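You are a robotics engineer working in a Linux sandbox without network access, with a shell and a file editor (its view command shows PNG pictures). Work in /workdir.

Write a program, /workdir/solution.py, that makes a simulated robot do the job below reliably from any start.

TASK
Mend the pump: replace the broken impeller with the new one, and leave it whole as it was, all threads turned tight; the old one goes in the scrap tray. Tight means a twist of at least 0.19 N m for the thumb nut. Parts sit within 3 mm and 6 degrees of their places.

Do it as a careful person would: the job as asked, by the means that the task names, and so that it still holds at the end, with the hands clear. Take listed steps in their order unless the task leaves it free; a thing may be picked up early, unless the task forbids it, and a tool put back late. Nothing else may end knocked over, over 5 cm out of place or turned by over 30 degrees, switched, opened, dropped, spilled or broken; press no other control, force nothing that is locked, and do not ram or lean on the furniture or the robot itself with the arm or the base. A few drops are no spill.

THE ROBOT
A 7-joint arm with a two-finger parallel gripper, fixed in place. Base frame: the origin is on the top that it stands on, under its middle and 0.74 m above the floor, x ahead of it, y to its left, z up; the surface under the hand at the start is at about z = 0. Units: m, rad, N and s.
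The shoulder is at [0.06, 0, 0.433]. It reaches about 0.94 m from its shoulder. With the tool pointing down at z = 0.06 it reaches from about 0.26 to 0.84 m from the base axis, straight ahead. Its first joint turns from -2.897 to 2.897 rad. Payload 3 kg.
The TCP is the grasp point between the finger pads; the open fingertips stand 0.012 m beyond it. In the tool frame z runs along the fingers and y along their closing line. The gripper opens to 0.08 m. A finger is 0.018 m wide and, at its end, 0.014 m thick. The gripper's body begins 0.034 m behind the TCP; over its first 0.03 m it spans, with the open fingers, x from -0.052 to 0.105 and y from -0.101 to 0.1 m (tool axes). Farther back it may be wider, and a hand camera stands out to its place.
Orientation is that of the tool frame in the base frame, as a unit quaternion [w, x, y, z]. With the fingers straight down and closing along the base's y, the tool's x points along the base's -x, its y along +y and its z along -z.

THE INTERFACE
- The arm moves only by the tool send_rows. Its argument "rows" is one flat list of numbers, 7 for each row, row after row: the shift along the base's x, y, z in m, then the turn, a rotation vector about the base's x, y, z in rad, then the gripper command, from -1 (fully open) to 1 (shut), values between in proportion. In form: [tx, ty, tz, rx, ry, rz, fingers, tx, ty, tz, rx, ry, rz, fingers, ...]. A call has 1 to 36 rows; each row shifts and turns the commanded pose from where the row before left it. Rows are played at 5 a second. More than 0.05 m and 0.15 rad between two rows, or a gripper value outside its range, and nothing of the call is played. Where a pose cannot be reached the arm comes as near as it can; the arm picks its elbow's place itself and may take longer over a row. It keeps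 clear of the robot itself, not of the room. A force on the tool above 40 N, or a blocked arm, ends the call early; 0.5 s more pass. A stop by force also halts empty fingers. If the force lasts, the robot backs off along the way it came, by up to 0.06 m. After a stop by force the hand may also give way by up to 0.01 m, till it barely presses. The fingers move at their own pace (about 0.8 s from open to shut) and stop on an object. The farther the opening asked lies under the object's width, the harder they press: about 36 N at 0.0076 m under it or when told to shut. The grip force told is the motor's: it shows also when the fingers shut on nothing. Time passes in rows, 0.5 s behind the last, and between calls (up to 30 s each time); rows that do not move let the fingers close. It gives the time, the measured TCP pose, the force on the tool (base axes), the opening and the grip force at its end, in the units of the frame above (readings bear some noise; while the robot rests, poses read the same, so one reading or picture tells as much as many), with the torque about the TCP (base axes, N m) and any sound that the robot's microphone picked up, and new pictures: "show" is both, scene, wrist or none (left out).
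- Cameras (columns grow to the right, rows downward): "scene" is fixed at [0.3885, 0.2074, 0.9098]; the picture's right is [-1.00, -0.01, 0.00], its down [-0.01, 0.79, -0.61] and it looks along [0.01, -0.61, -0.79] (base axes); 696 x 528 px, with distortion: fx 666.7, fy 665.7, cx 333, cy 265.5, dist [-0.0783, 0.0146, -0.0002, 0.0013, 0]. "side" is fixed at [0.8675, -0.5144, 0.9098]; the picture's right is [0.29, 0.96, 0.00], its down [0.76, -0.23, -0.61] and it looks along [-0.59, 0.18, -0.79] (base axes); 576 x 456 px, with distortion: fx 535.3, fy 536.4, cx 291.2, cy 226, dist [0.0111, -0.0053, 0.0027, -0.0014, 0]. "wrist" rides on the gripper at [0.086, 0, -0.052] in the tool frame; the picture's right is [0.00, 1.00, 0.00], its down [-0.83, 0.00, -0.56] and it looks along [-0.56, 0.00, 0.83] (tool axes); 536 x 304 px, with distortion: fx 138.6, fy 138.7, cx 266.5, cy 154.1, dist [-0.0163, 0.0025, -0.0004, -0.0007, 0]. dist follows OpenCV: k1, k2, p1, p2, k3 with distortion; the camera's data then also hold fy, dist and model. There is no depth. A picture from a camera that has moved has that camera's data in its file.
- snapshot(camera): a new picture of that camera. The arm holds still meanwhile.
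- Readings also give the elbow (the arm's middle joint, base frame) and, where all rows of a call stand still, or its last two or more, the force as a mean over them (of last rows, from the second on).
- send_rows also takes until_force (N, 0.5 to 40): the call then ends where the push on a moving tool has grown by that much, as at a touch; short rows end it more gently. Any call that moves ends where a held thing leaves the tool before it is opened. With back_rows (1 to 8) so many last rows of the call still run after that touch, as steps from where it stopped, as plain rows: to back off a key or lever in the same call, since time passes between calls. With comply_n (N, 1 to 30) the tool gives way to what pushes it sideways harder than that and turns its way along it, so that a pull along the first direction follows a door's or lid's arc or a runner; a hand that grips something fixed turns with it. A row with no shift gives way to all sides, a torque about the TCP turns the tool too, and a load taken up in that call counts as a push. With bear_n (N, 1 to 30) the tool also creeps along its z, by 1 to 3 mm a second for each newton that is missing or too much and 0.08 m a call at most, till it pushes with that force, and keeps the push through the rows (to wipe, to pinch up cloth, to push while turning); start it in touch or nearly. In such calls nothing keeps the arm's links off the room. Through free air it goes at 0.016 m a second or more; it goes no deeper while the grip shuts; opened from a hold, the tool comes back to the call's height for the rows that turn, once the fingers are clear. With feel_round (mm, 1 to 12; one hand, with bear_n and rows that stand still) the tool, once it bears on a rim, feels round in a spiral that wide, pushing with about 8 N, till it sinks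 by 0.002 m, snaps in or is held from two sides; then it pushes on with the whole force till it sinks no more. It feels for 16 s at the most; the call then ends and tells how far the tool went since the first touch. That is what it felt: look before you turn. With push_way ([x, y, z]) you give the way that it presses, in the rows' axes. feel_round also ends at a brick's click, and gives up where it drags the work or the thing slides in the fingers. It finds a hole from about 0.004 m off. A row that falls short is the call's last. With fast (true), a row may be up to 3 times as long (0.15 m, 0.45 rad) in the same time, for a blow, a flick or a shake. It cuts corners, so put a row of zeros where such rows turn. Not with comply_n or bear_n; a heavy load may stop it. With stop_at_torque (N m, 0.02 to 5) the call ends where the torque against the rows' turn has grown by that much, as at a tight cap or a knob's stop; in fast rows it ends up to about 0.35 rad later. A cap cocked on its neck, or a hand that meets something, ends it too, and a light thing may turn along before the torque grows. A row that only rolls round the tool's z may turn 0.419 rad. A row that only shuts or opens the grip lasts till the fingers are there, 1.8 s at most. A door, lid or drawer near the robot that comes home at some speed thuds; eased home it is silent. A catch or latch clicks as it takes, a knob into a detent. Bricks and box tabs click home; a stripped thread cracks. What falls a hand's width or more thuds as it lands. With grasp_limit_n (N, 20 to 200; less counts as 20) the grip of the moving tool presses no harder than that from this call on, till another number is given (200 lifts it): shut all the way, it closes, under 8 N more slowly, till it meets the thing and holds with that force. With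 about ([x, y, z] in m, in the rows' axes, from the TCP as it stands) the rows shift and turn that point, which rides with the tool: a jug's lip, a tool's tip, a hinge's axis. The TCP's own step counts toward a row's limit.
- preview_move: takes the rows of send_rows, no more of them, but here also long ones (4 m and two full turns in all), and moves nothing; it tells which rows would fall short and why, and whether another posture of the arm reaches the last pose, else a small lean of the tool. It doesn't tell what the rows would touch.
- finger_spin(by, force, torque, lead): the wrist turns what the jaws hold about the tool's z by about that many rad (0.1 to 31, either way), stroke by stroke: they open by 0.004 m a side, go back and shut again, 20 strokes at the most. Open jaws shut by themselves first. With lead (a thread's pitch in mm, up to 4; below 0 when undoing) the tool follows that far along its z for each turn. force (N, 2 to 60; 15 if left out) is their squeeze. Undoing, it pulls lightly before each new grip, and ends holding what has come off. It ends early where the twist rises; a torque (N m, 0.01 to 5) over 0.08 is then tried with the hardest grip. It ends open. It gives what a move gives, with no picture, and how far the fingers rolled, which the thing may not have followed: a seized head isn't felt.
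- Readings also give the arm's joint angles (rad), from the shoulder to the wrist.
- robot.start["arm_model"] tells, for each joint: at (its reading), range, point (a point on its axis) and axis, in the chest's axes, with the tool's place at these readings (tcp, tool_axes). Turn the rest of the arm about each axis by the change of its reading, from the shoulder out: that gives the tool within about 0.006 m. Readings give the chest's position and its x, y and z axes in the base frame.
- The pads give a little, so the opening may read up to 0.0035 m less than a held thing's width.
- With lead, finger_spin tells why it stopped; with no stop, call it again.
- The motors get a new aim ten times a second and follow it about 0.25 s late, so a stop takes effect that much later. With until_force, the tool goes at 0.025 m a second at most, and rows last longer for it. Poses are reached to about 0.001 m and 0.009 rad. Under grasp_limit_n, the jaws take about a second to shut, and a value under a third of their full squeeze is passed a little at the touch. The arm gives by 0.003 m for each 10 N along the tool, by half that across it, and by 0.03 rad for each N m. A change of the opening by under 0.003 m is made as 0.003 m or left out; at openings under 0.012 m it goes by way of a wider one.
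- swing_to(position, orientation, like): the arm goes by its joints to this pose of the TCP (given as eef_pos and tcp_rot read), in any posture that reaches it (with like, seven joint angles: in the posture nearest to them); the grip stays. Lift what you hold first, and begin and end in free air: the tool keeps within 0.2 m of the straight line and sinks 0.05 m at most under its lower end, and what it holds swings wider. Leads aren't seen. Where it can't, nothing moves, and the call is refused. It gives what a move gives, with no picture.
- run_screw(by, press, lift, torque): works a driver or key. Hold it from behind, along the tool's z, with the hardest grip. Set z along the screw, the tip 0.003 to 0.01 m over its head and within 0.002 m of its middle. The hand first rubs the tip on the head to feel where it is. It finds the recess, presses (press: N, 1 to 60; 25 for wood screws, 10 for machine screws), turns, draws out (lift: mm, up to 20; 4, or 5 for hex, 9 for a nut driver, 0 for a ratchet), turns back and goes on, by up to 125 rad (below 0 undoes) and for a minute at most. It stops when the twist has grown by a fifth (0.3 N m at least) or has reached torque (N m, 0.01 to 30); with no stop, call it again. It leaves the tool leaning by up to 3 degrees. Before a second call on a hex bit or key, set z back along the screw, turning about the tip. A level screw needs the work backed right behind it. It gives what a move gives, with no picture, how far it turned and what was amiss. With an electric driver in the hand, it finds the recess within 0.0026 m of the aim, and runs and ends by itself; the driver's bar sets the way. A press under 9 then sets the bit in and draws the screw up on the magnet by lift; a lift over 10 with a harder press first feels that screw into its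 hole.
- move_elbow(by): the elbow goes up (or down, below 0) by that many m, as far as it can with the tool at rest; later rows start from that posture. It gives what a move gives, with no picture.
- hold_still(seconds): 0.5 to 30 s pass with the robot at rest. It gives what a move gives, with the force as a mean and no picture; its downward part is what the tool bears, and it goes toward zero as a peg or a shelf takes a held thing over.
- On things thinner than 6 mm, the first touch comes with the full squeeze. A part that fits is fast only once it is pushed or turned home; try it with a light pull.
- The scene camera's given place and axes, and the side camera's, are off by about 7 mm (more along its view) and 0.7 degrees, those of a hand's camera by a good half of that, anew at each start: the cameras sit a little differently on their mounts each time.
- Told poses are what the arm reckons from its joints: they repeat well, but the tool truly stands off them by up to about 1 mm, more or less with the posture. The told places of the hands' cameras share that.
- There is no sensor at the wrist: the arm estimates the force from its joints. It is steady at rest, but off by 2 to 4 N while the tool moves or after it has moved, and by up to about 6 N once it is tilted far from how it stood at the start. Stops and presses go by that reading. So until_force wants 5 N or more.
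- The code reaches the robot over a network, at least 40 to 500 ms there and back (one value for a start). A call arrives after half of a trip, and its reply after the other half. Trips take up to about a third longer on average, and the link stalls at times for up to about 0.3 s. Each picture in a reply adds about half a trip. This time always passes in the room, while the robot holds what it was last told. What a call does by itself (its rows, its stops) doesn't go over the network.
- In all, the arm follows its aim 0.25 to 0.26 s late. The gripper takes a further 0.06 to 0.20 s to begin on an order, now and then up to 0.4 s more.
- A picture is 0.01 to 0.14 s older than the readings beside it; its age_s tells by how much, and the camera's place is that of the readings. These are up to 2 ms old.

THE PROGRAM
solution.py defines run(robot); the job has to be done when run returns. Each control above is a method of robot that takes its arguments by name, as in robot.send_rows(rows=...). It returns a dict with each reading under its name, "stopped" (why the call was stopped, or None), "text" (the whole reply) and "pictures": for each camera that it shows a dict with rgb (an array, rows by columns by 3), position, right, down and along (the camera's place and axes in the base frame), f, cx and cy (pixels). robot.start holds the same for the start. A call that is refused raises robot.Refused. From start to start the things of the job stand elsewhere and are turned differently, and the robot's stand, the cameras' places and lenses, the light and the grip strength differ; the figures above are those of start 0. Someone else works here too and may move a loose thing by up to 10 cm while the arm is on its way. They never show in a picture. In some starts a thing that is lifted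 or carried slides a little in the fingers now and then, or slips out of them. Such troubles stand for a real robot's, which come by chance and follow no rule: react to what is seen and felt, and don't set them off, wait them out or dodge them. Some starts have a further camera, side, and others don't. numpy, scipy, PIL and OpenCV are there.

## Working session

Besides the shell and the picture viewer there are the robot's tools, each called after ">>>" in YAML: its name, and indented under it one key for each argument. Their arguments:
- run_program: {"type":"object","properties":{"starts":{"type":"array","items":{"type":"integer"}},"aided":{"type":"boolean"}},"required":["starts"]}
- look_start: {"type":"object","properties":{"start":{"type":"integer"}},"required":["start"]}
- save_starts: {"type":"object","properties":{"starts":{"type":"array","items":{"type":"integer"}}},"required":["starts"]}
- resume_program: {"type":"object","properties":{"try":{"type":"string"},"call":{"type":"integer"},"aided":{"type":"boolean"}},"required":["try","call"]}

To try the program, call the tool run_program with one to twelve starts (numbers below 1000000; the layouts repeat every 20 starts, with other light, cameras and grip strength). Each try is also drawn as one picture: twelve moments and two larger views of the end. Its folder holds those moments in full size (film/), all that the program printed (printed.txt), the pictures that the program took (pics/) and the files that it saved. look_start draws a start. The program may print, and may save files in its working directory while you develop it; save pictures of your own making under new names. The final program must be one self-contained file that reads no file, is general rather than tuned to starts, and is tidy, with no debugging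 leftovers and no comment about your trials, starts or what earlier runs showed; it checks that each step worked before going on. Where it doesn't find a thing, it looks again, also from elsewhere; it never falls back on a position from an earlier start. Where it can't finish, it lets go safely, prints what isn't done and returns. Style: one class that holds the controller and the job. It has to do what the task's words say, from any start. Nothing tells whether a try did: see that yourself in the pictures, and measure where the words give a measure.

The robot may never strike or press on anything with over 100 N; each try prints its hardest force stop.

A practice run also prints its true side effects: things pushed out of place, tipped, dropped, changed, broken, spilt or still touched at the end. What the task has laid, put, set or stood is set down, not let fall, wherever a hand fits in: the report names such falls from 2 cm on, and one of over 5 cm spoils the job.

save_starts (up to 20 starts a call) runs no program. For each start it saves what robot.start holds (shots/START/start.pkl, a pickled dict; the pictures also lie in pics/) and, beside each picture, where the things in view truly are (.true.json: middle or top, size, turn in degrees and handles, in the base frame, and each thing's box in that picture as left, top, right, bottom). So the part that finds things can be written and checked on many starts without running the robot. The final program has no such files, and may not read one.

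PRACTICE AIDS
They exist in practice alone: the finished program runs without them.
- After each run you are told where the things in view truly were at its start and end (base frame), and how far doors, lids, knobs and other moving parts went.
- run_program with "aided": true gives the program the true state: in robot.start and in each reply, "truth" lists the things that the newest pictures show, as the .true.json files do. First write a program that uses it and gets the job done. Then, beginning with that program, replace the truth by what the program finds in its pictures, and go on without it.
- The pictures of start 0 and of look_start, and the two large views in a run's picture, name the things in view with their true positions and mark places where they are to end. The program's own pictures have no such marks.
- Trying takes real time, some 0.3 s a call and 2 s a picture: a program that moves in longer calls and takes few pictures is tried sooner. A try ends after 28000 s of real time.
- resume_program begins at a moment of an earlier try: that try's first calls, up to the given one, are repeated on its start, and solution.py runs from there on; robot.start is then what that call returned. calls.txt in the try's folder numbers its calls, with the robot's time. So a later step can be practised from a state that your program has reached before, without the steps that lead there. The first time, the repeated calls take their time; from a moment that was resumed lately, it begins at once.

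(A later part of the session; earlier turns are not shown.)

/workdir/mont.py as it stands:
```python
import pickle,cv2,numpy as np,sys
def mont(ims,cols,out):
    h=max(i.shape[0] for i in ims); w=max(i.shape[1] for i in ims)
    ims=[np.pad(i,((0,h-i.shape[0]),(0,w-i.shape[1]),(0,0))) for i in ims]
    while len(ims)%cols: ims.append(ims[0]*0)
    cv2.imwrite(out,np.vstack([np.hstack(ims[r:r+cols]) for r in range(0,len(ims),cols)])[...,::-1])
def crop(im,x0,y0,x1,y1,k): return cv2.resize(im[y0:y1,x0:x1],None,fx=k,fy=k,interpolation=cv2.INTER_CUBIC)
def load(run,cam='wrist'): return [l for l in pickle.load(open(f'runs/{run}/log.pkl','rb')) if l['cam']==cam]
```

View /workdir/v/a.png

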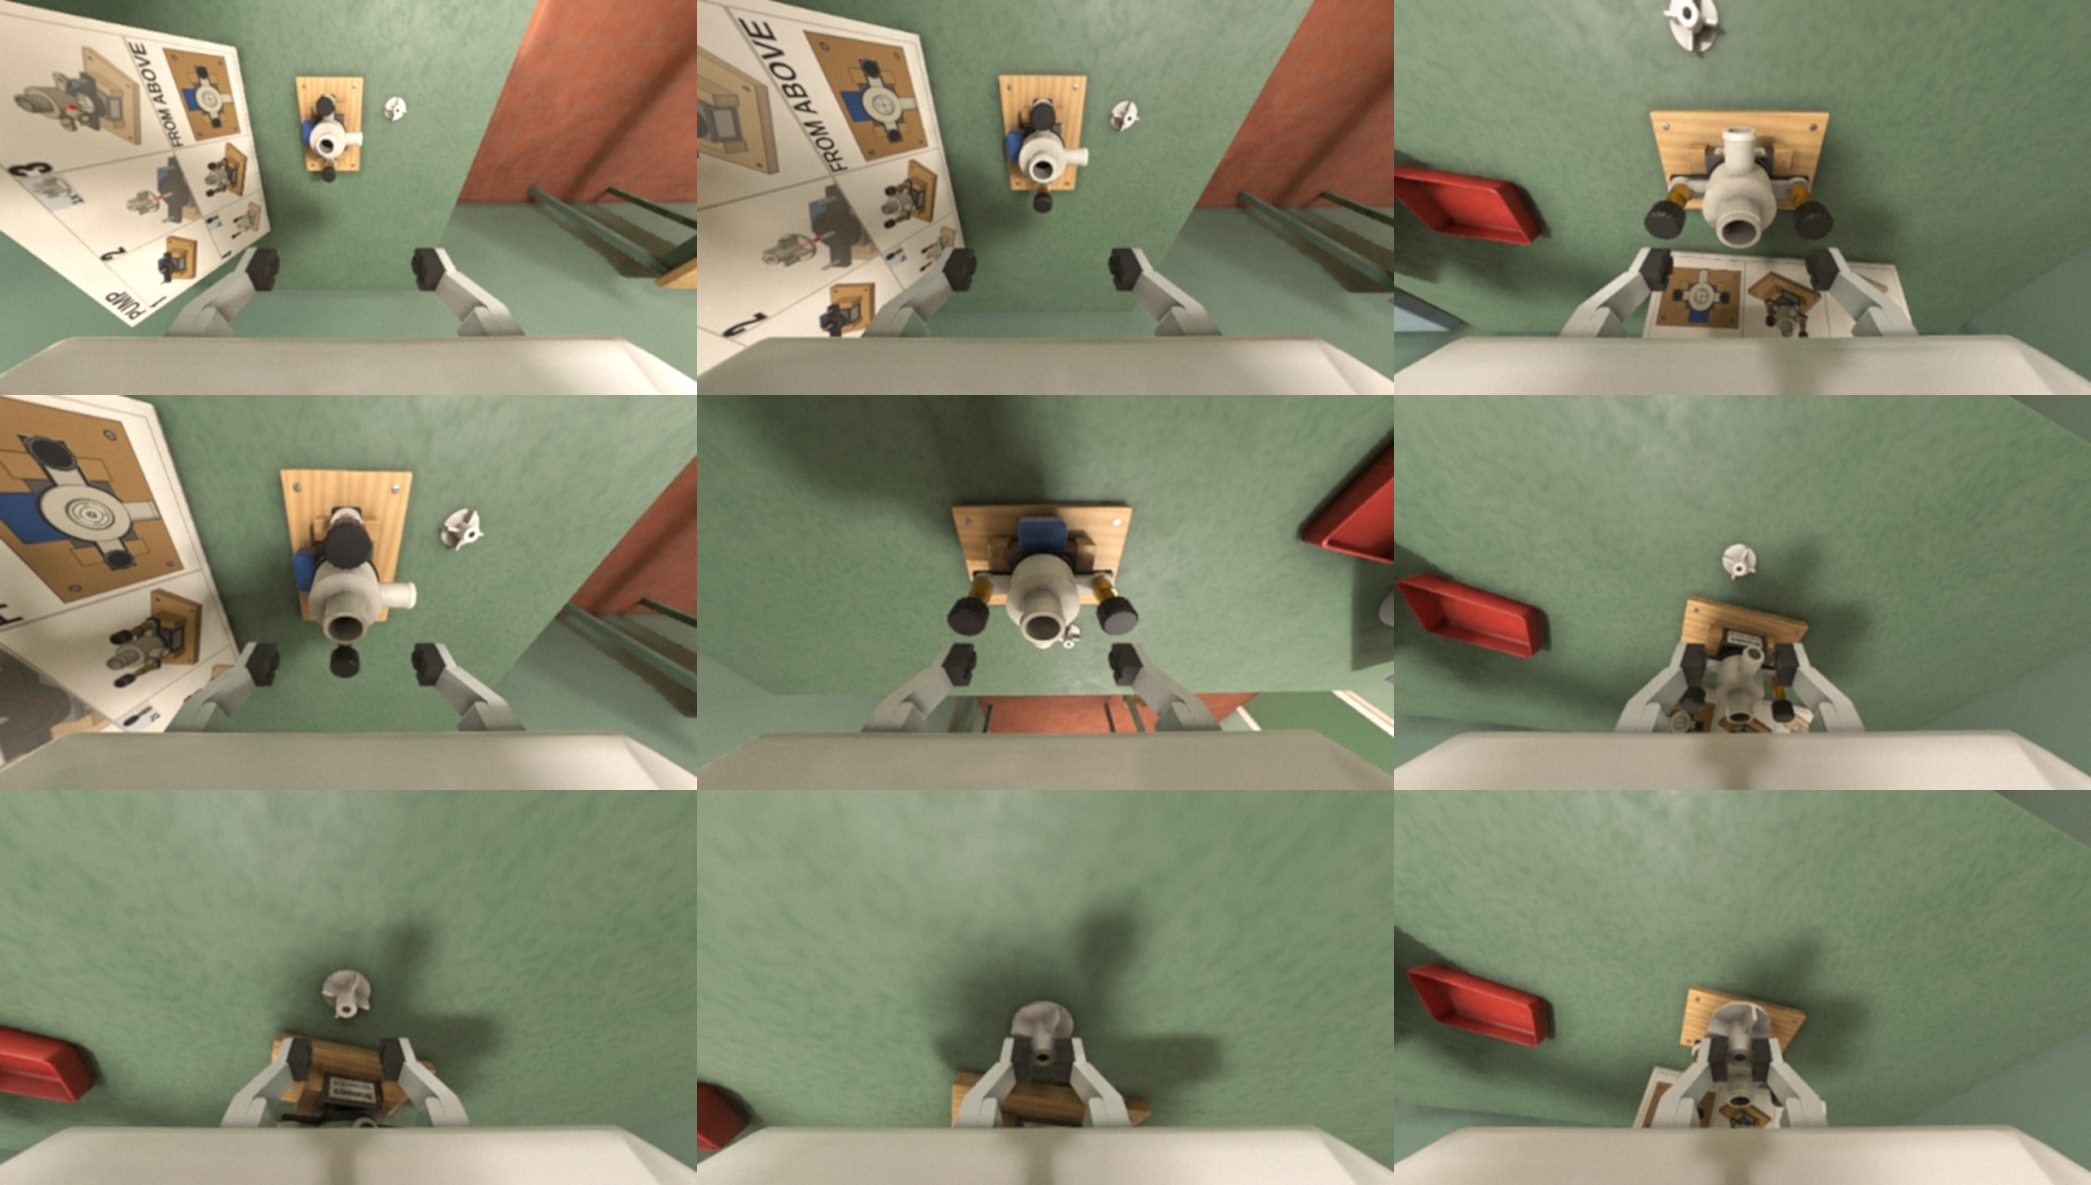

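```bash
cd /workdir; python -c "
from mont import *
L=load('014_start0')
ims=[crop(L[i]['pic']['rgb'],180,50,360,230,5) for i in (2,3,4)]
sc=pickle.load(open('shots/7/start.pkl','rb'))['pictures']['scene']['rgb']
ims.append(crop(sc,150,310,330,490,5))
sc=pickle.load(open('shots/6/start.pkl','rb'))['pictures']['scene']['rgb']
ims.append(crop(sc,220,285,400,465,5))
sc=pickle.load(open('shots/4/start.pkl','rb'))['pictures']['scene']['rgb']
ims.append(crop(sc,210,285,390,465,5))
mont(ims,3,'v/a.png')
"; for s in 9 13; do grep HELD runs/014_start$s/printed.txt; done
```

```text
HELD (array([ 0., -0., 15.]), 0, 39, 0.0139)
HELD (array([-0., -1., 16.]), 0, 39, 0.0139)
HELD (array([-2., -0., 15.]), 1, 39, 0.0139)
HELD (array([-2., -0., 15.]), 0, 39, 0.0139)
HELD (array([-2., -1., 16.]), 0, 38, 0.0139)
HELD (array([-2., -0., 16.]), 0, 39, 0.0139)
HELD (array([-2., -0., 16.]), 0, 38, 0.0139)
HELD (array([-2., -0., 15.]), 0, 38, 0.0139)
HELD (array([-1., -1., 15.]), 0, 38, 0.0139)
HELD (array([-2., -1., 16.]), 0, 39, 0.0139)
HELD (array([ 0.,  0., 16.]), 0, 59, 0.0135)
HELD (array([-0., -1., 16.]), 1, 59, 0.0135)
HELD (array([-1., -1., 15.]), 1, 58, 0.0135)
HELD (array([-0.,  0., 17.]), 1, 58, 0.0135)
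HELD (array([-1., -0., 16.]), 0, 58, 0.0135)
HELD (array([-2.,  0., 15.]), 0, 58, 0.0135)
HELD (array([-1., -1., 16.]), 0, 59, 0.0135)
HELD (array([-2.,  0., 17.]), 0, 58, 0.0135)
HELD (array([-1.,  0., 16.]), 0, 58, 0.0135)
HELD (array([-1., -1., 16.]), 0, 59, 0.0135)
```

View /workdir/v/a.png

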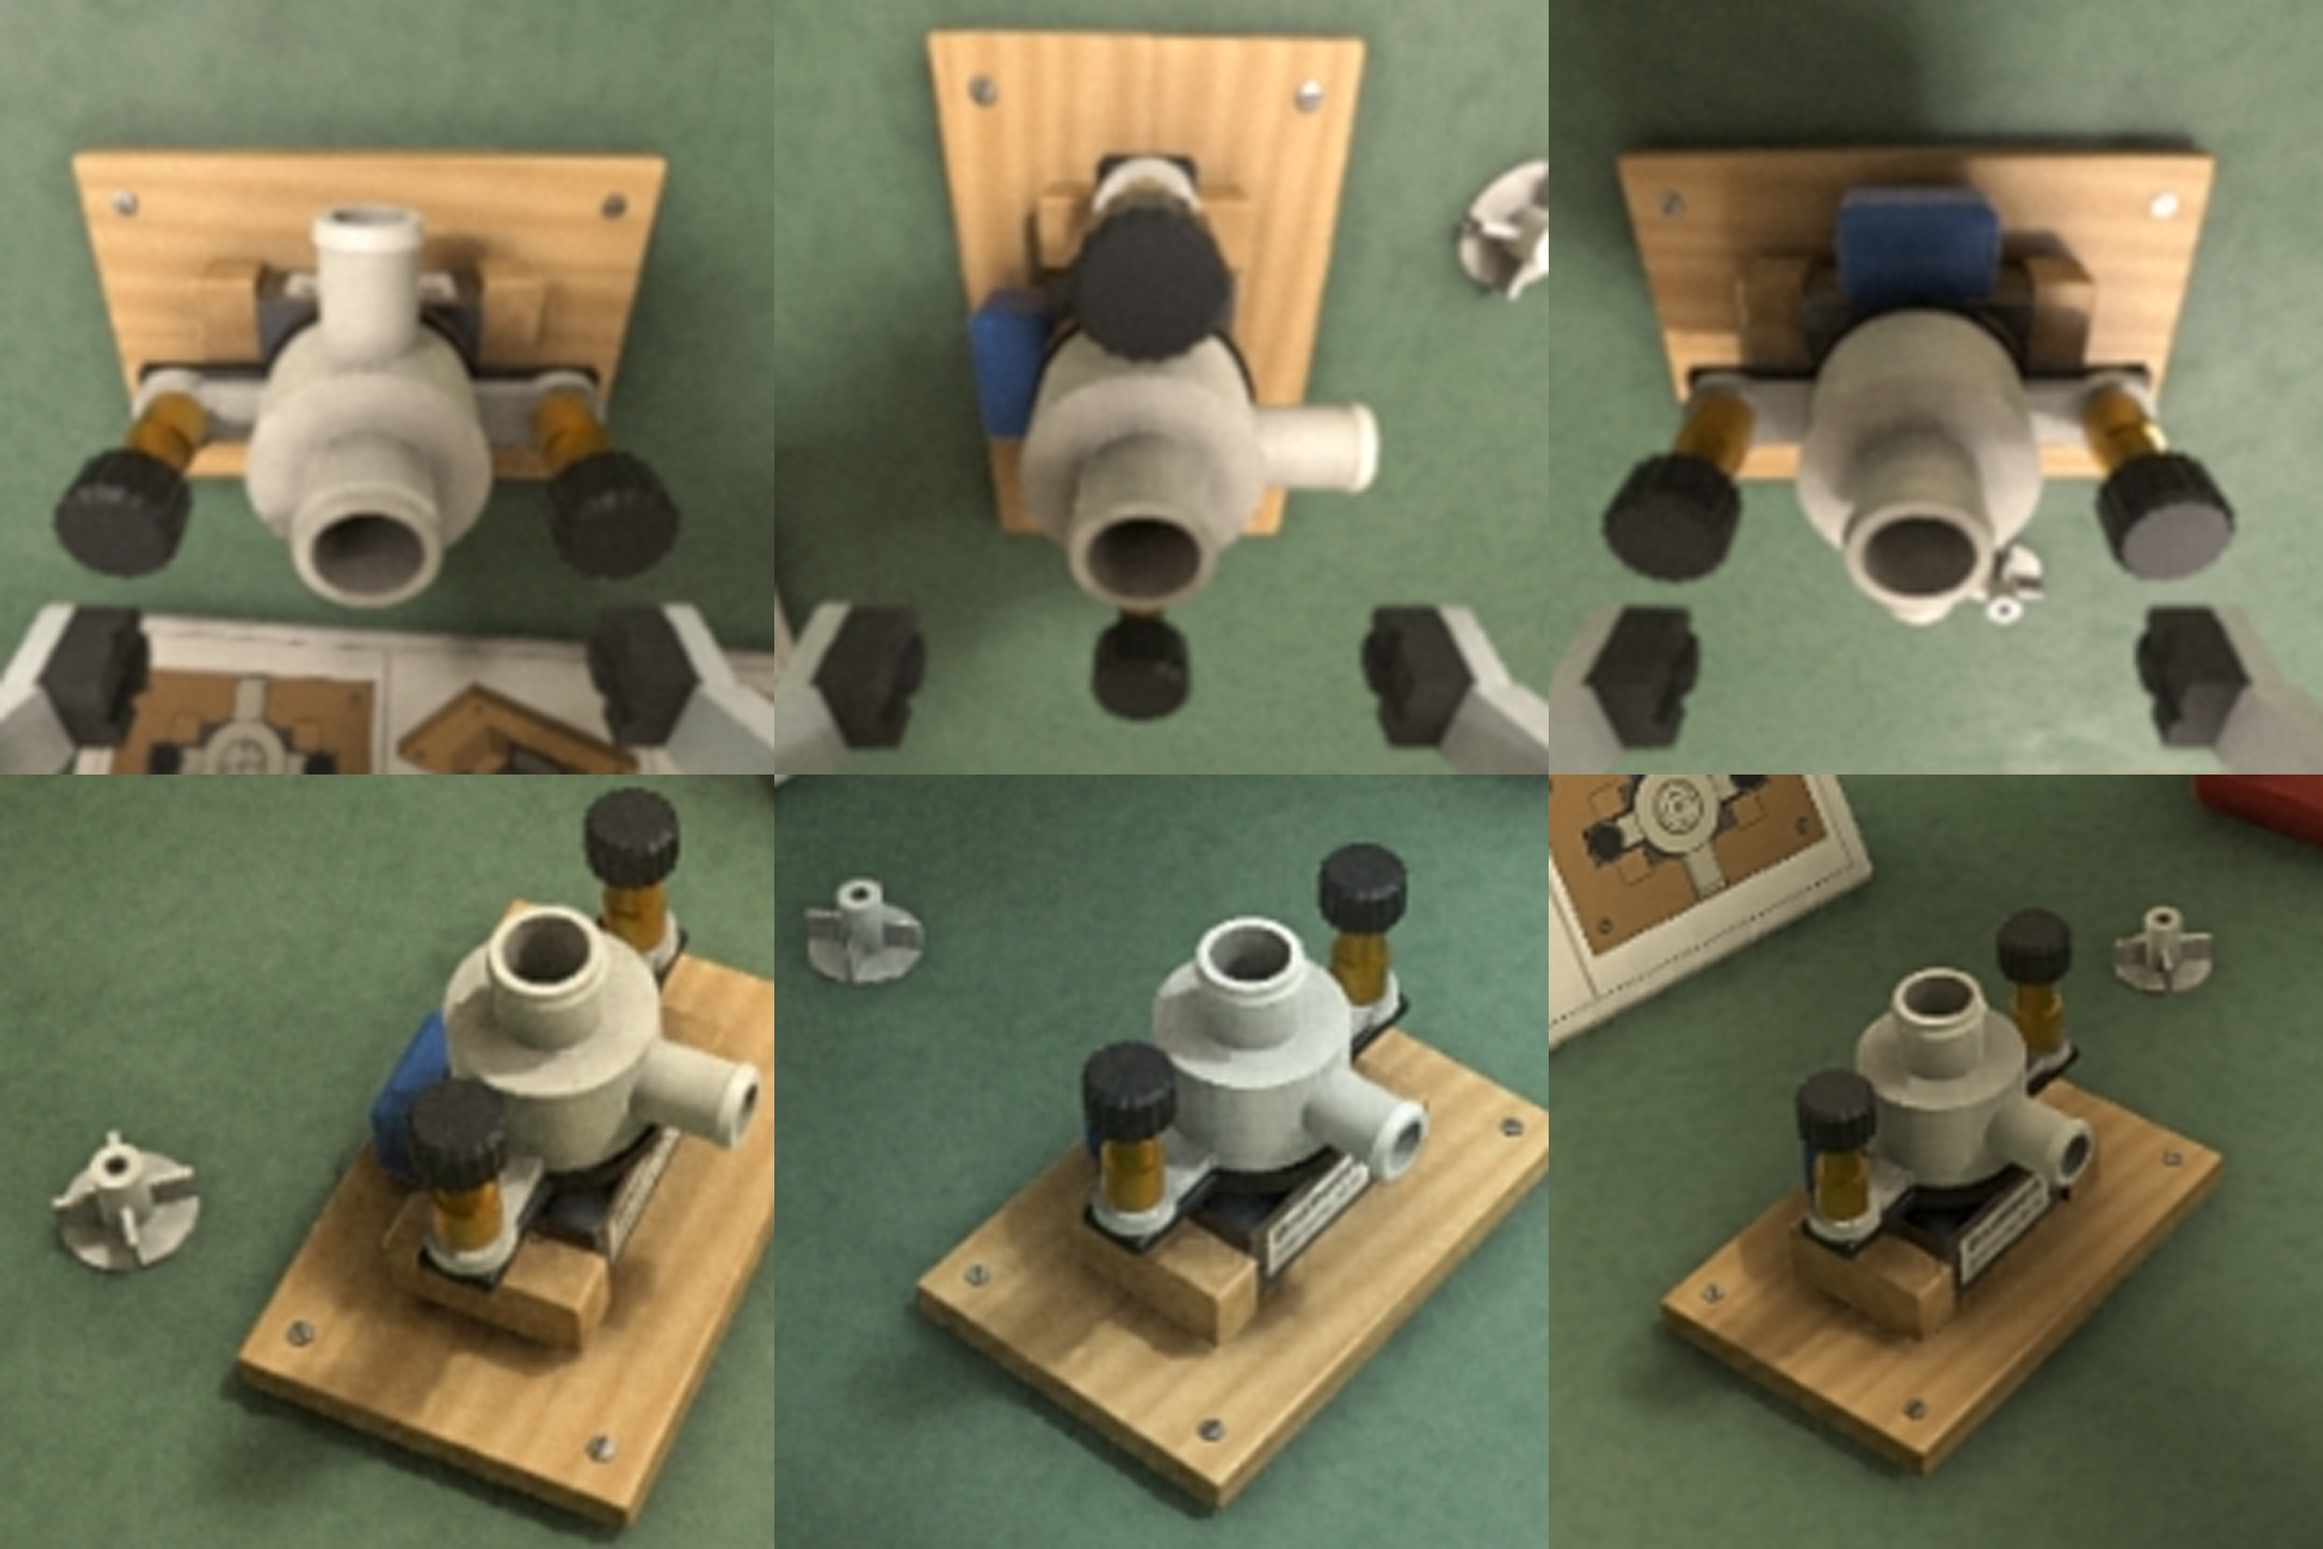

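```bash
cd /workdir
cat > col.py <<'E'
from mont import *
import json
def feats(rgb):
    lg=np.log(cv2.GaussianBlur(rgb.astype(np.float32),(0,0),0.7)+8)
    f=np.dstack([lg.mean(2),lg[...,0]-lg[...,1],lg[...,2]-lg[...,1]])
    g=-(f[...,1]+f[...,2])/2
    top=f[(g>0.12)&(f[...,1]<-0.05)]
    m=np.median(top,0)
    return f-m,m,len(top)/g.size
if __name__=='__main__':
  for s in (0,1,2,3,4,5,6,7,8,9,10,13):
    L=pickle.load(open(f'runs/014_start{s}/log.pkl','rb'))
    print(s,[ (l['cam'][0],feats(l['pic']['rgb'])[1].round(2).tolist(),round(feats(l['pic']['rgb'])[2],2)) for l in (L[1],L[0],L[4],L[8])])
E
python col.py; python -c "
from mont import *
for r in ('003','006','007','008','009'):
    print(r,[(i,l['tag'],np.round(l['p'],3).tolist()) for i,l in enumerate(load(r+'_start14'))])
"
```

```text
0 [('s', [4.71999979019165, -0.1599999964237213, -0.20000000298023224], 0.65), ('w', [4.949999809265137, -0.10999999940395355, -0.20000000298023224], 0.35), ('w', [4.880000114440918, -0.10999999940395355, -0.2199999988079071], 0.39), ('w', [4.849999904632568, -0.11999999731779099, -0.23999999463558197], 0.75)]
1 [('s', [5.0, -0.12999999523162842, -0.20999999344348907], 0.35), ('w', [4.710000038146973, -0.1599999964237213, -0.1899999976158142], 0.46), ('w', [4.650000095367432, -0.15000000596046448, -0.2199999988079071], 0.53), ('w', [4.75, -0.1599999964237213, -0.23000000417232513], 0.75)]
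2 [('s', [4.579999923706055, -0.1599999964237213, -0.23999999463558197], 0.45), ('w', [4.679999828338623, -0.17000000178813934, -0.20999999344348907], 0.52), ('w', [4.679999828338623, -0.1599999964237213, -0.2199999988079071], 0.6), ('w', [4.619999885559082, -0.17000000178813934, -0.25], 0.72)]
3 [('s', [4.820000171661377, -0.18000000715255737, -0.1599999964237213], 0.47), ('w', [5.059999942779541, -0.18000000715255737, -0.14000000059604645], 0.49), ('w', [5.03000020980835, -0.17000000178813934, -0.15000000596046448], 0.59), ('w', [5.050000190734863, -0.1599999964237213, -0.18000000715255737], 0.64)]
4 [('s', [4.769999980926514, -0.12999999523162842, -0.30000001192092896], 0.45), ('w', [4.730000019073486, -0.10999999940395355, -0.2800000011920929], 0.41), ('w', [4.670000076293945, -0.09000000357627869, -0.3100000023841858], 0.49), ('w', [4.760000228881836, -0.10999999940395355, -0.3199999928474426], 0.57)]
5 [('s', [4.75, -0.14000000059604645, -0.18000000715255737], 0.38), ('w', [4.920000076293945, -0.10000000149011612, -0.18000000715255737], 0.34), ('w', [4.820000171661377, -0.09000000357627869, -0.20999999344348907], 0.28), ('w', [4.989999771118164, -0.09000000357627869, -0.2199999988079071], 0.69)]
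6 [('s', [4.809999942779541, -0.2199999988079071, -0.18000000715255737], 0.51), ('w', [4.900000095367432, -0.23000000417232513, -0.12999999523162842], 0.55), ('w', [4.829999923706055, -0.2199999988079071, -0.14000000059604645], 0.69), ('w', [4.829999923706055, -0.2199999988079071, -0.17000000178813934], 0.48)]
7 [('s', [4.739999771118164, -0.11999999731779099, -0.28999999165534973], 0.43), ('w', [4.739999771118164, -0.14000000059604645, -0.25], 0.54), ('w', [4.829999923706055, -0.14000000059604645, -0.2800000011920929], 0.66), ('w', [4.78000020980835, -0.14000000059604645, -0.28999999165534973], 0.78)]
8 [('s', [4.510000228881836, -0.10999999940395355, -0.30000001192092896], 0.58), ('w', [4.710000038146973, -0.14000000059604645, -0.25], 0.43), ('w', [4.71999979019165, -0.11999999731779099, -0.25999999046325684], 0.5), ('w', [4.820000171661377, -0.15000000596046448, -0.2800000011920929], 0.77)]
9 [('s', [4.809999942779541, -0.14000000059604645, -0.2199999988079071], 0.43), ('w', [4.599999904632568, -0.17000000178813934, -0.20000000298023224], 0.54), ('w', [4.570000171661377, -0.14000000059604645, -0.23000000417232513], 0.63), ('w', [4.440000057220459, -0.14000000059604645, -0.25], 0.72)]
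10 [('s', [4.579999923706055, -0.2199999988079071, -0.23000000417232513], 0.67), ('w', [4.570000171661377, -0.12999999523162842, -0.23000000417232513], 0.54), ('w', [4.570000171661377, -0.11999999731779099, -0.25], 0.65), ('w', [4.670000076293945, -0.11999999731779099, -0.27000001072883606], 0.64)]
13 [('s', [4.400000095367432, -0.12999999523162842, -0.25], 0.44), ('w', [4.639999866485596, -0.12999999523162842, -0.23000000417232513], 0.41), ('w', [4.710000038146973, -0.10999999940395355, -0.23000000417232513], 0.47), ('w', [4.639999866485596, -0.10999999940395355, -0.25999999046325684], 0.42)]
003 [(0, '', [0.504, -0.16, 0.113]), (1, '', [0.504, -0.16, 0.113]), (2, '', [0.503, -0.16, 0.114]), (3, '', [0.503, -0.16, 0.115]), (4, '', [0.504, -0.16, 0.115])]
006 [(0, '', [0.504, -0.16, 0.172]), (1, '', [0.6, -0.02, 0.06]), (2, '', [0.6, -0.02, 0.047]), (3, '', [0.6, -0.02, 0.047]), (4, '', [0.45, -0.16, 0.17])]
007 [(0, '', [0.45, -0.16, 0.15]), (1, '', [0.45, -0.16, 0.092]), (2, '', [0.45, -0.16, 0.092]), (3, '', [0.45, -0.16, 0.16]), (4, '', [0.649, -0.18, 0.032]), (5, '', [0.451, -0.159, 0.141]), (6, '', [0.451, -0.2, 0.11]), (7, '', [0.45, -0.24, 0.11]), (8, '', [0.45, -0.16, 0.11]), (9, '', [0.45, -0.16, 0.11])]
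008 [(0, '', [0.451, -0.16, 0.08]), (1, '', [0.45, -0.16, 0.092]), (2, '', [0.45, -0.16, 0.16]), (3, '', [0.266, -0.201, 0.032]), (4, '', [0.45, -0.16, 0.14]), (5, '', [0.45, -0.2, 0.11]), (6, '', [0.45, -0.16, 0.11]), (7, '', [0.45, -0.16, 0.11]), (8, '', [0.5, -0.16, 0.11]), (9, '', [0.296, -0.017, 0.029]), (10, '', [0.45, -0.16, 0.14]), (11, '', [0.449, -0.16, 0.12]), (12, '', [0.45, -0.16, 0.093])]
009 [(0, '', [0.45, -0.16, 0.16]), (1, '', [0.504, -0.16, 0.139]), (2, '', [0.503, -0.16, 0.126])]
```

```bash
cd /workdir; python -c "
from mont import *
ims=[]
for r,idx in (('006',(0,1,3,4)),('007',(1,3,4,5)),('008',(0,1,3,4,9,11,12)),('009',(1,))):
    L=load(r+'_start14')
    for i in idx: ims.append(crop(L[i]['pic']['rgb'],150,60,390,260,2.4))
mont(ims,4,'v/a.png')
"
```

```text
(no output)
```

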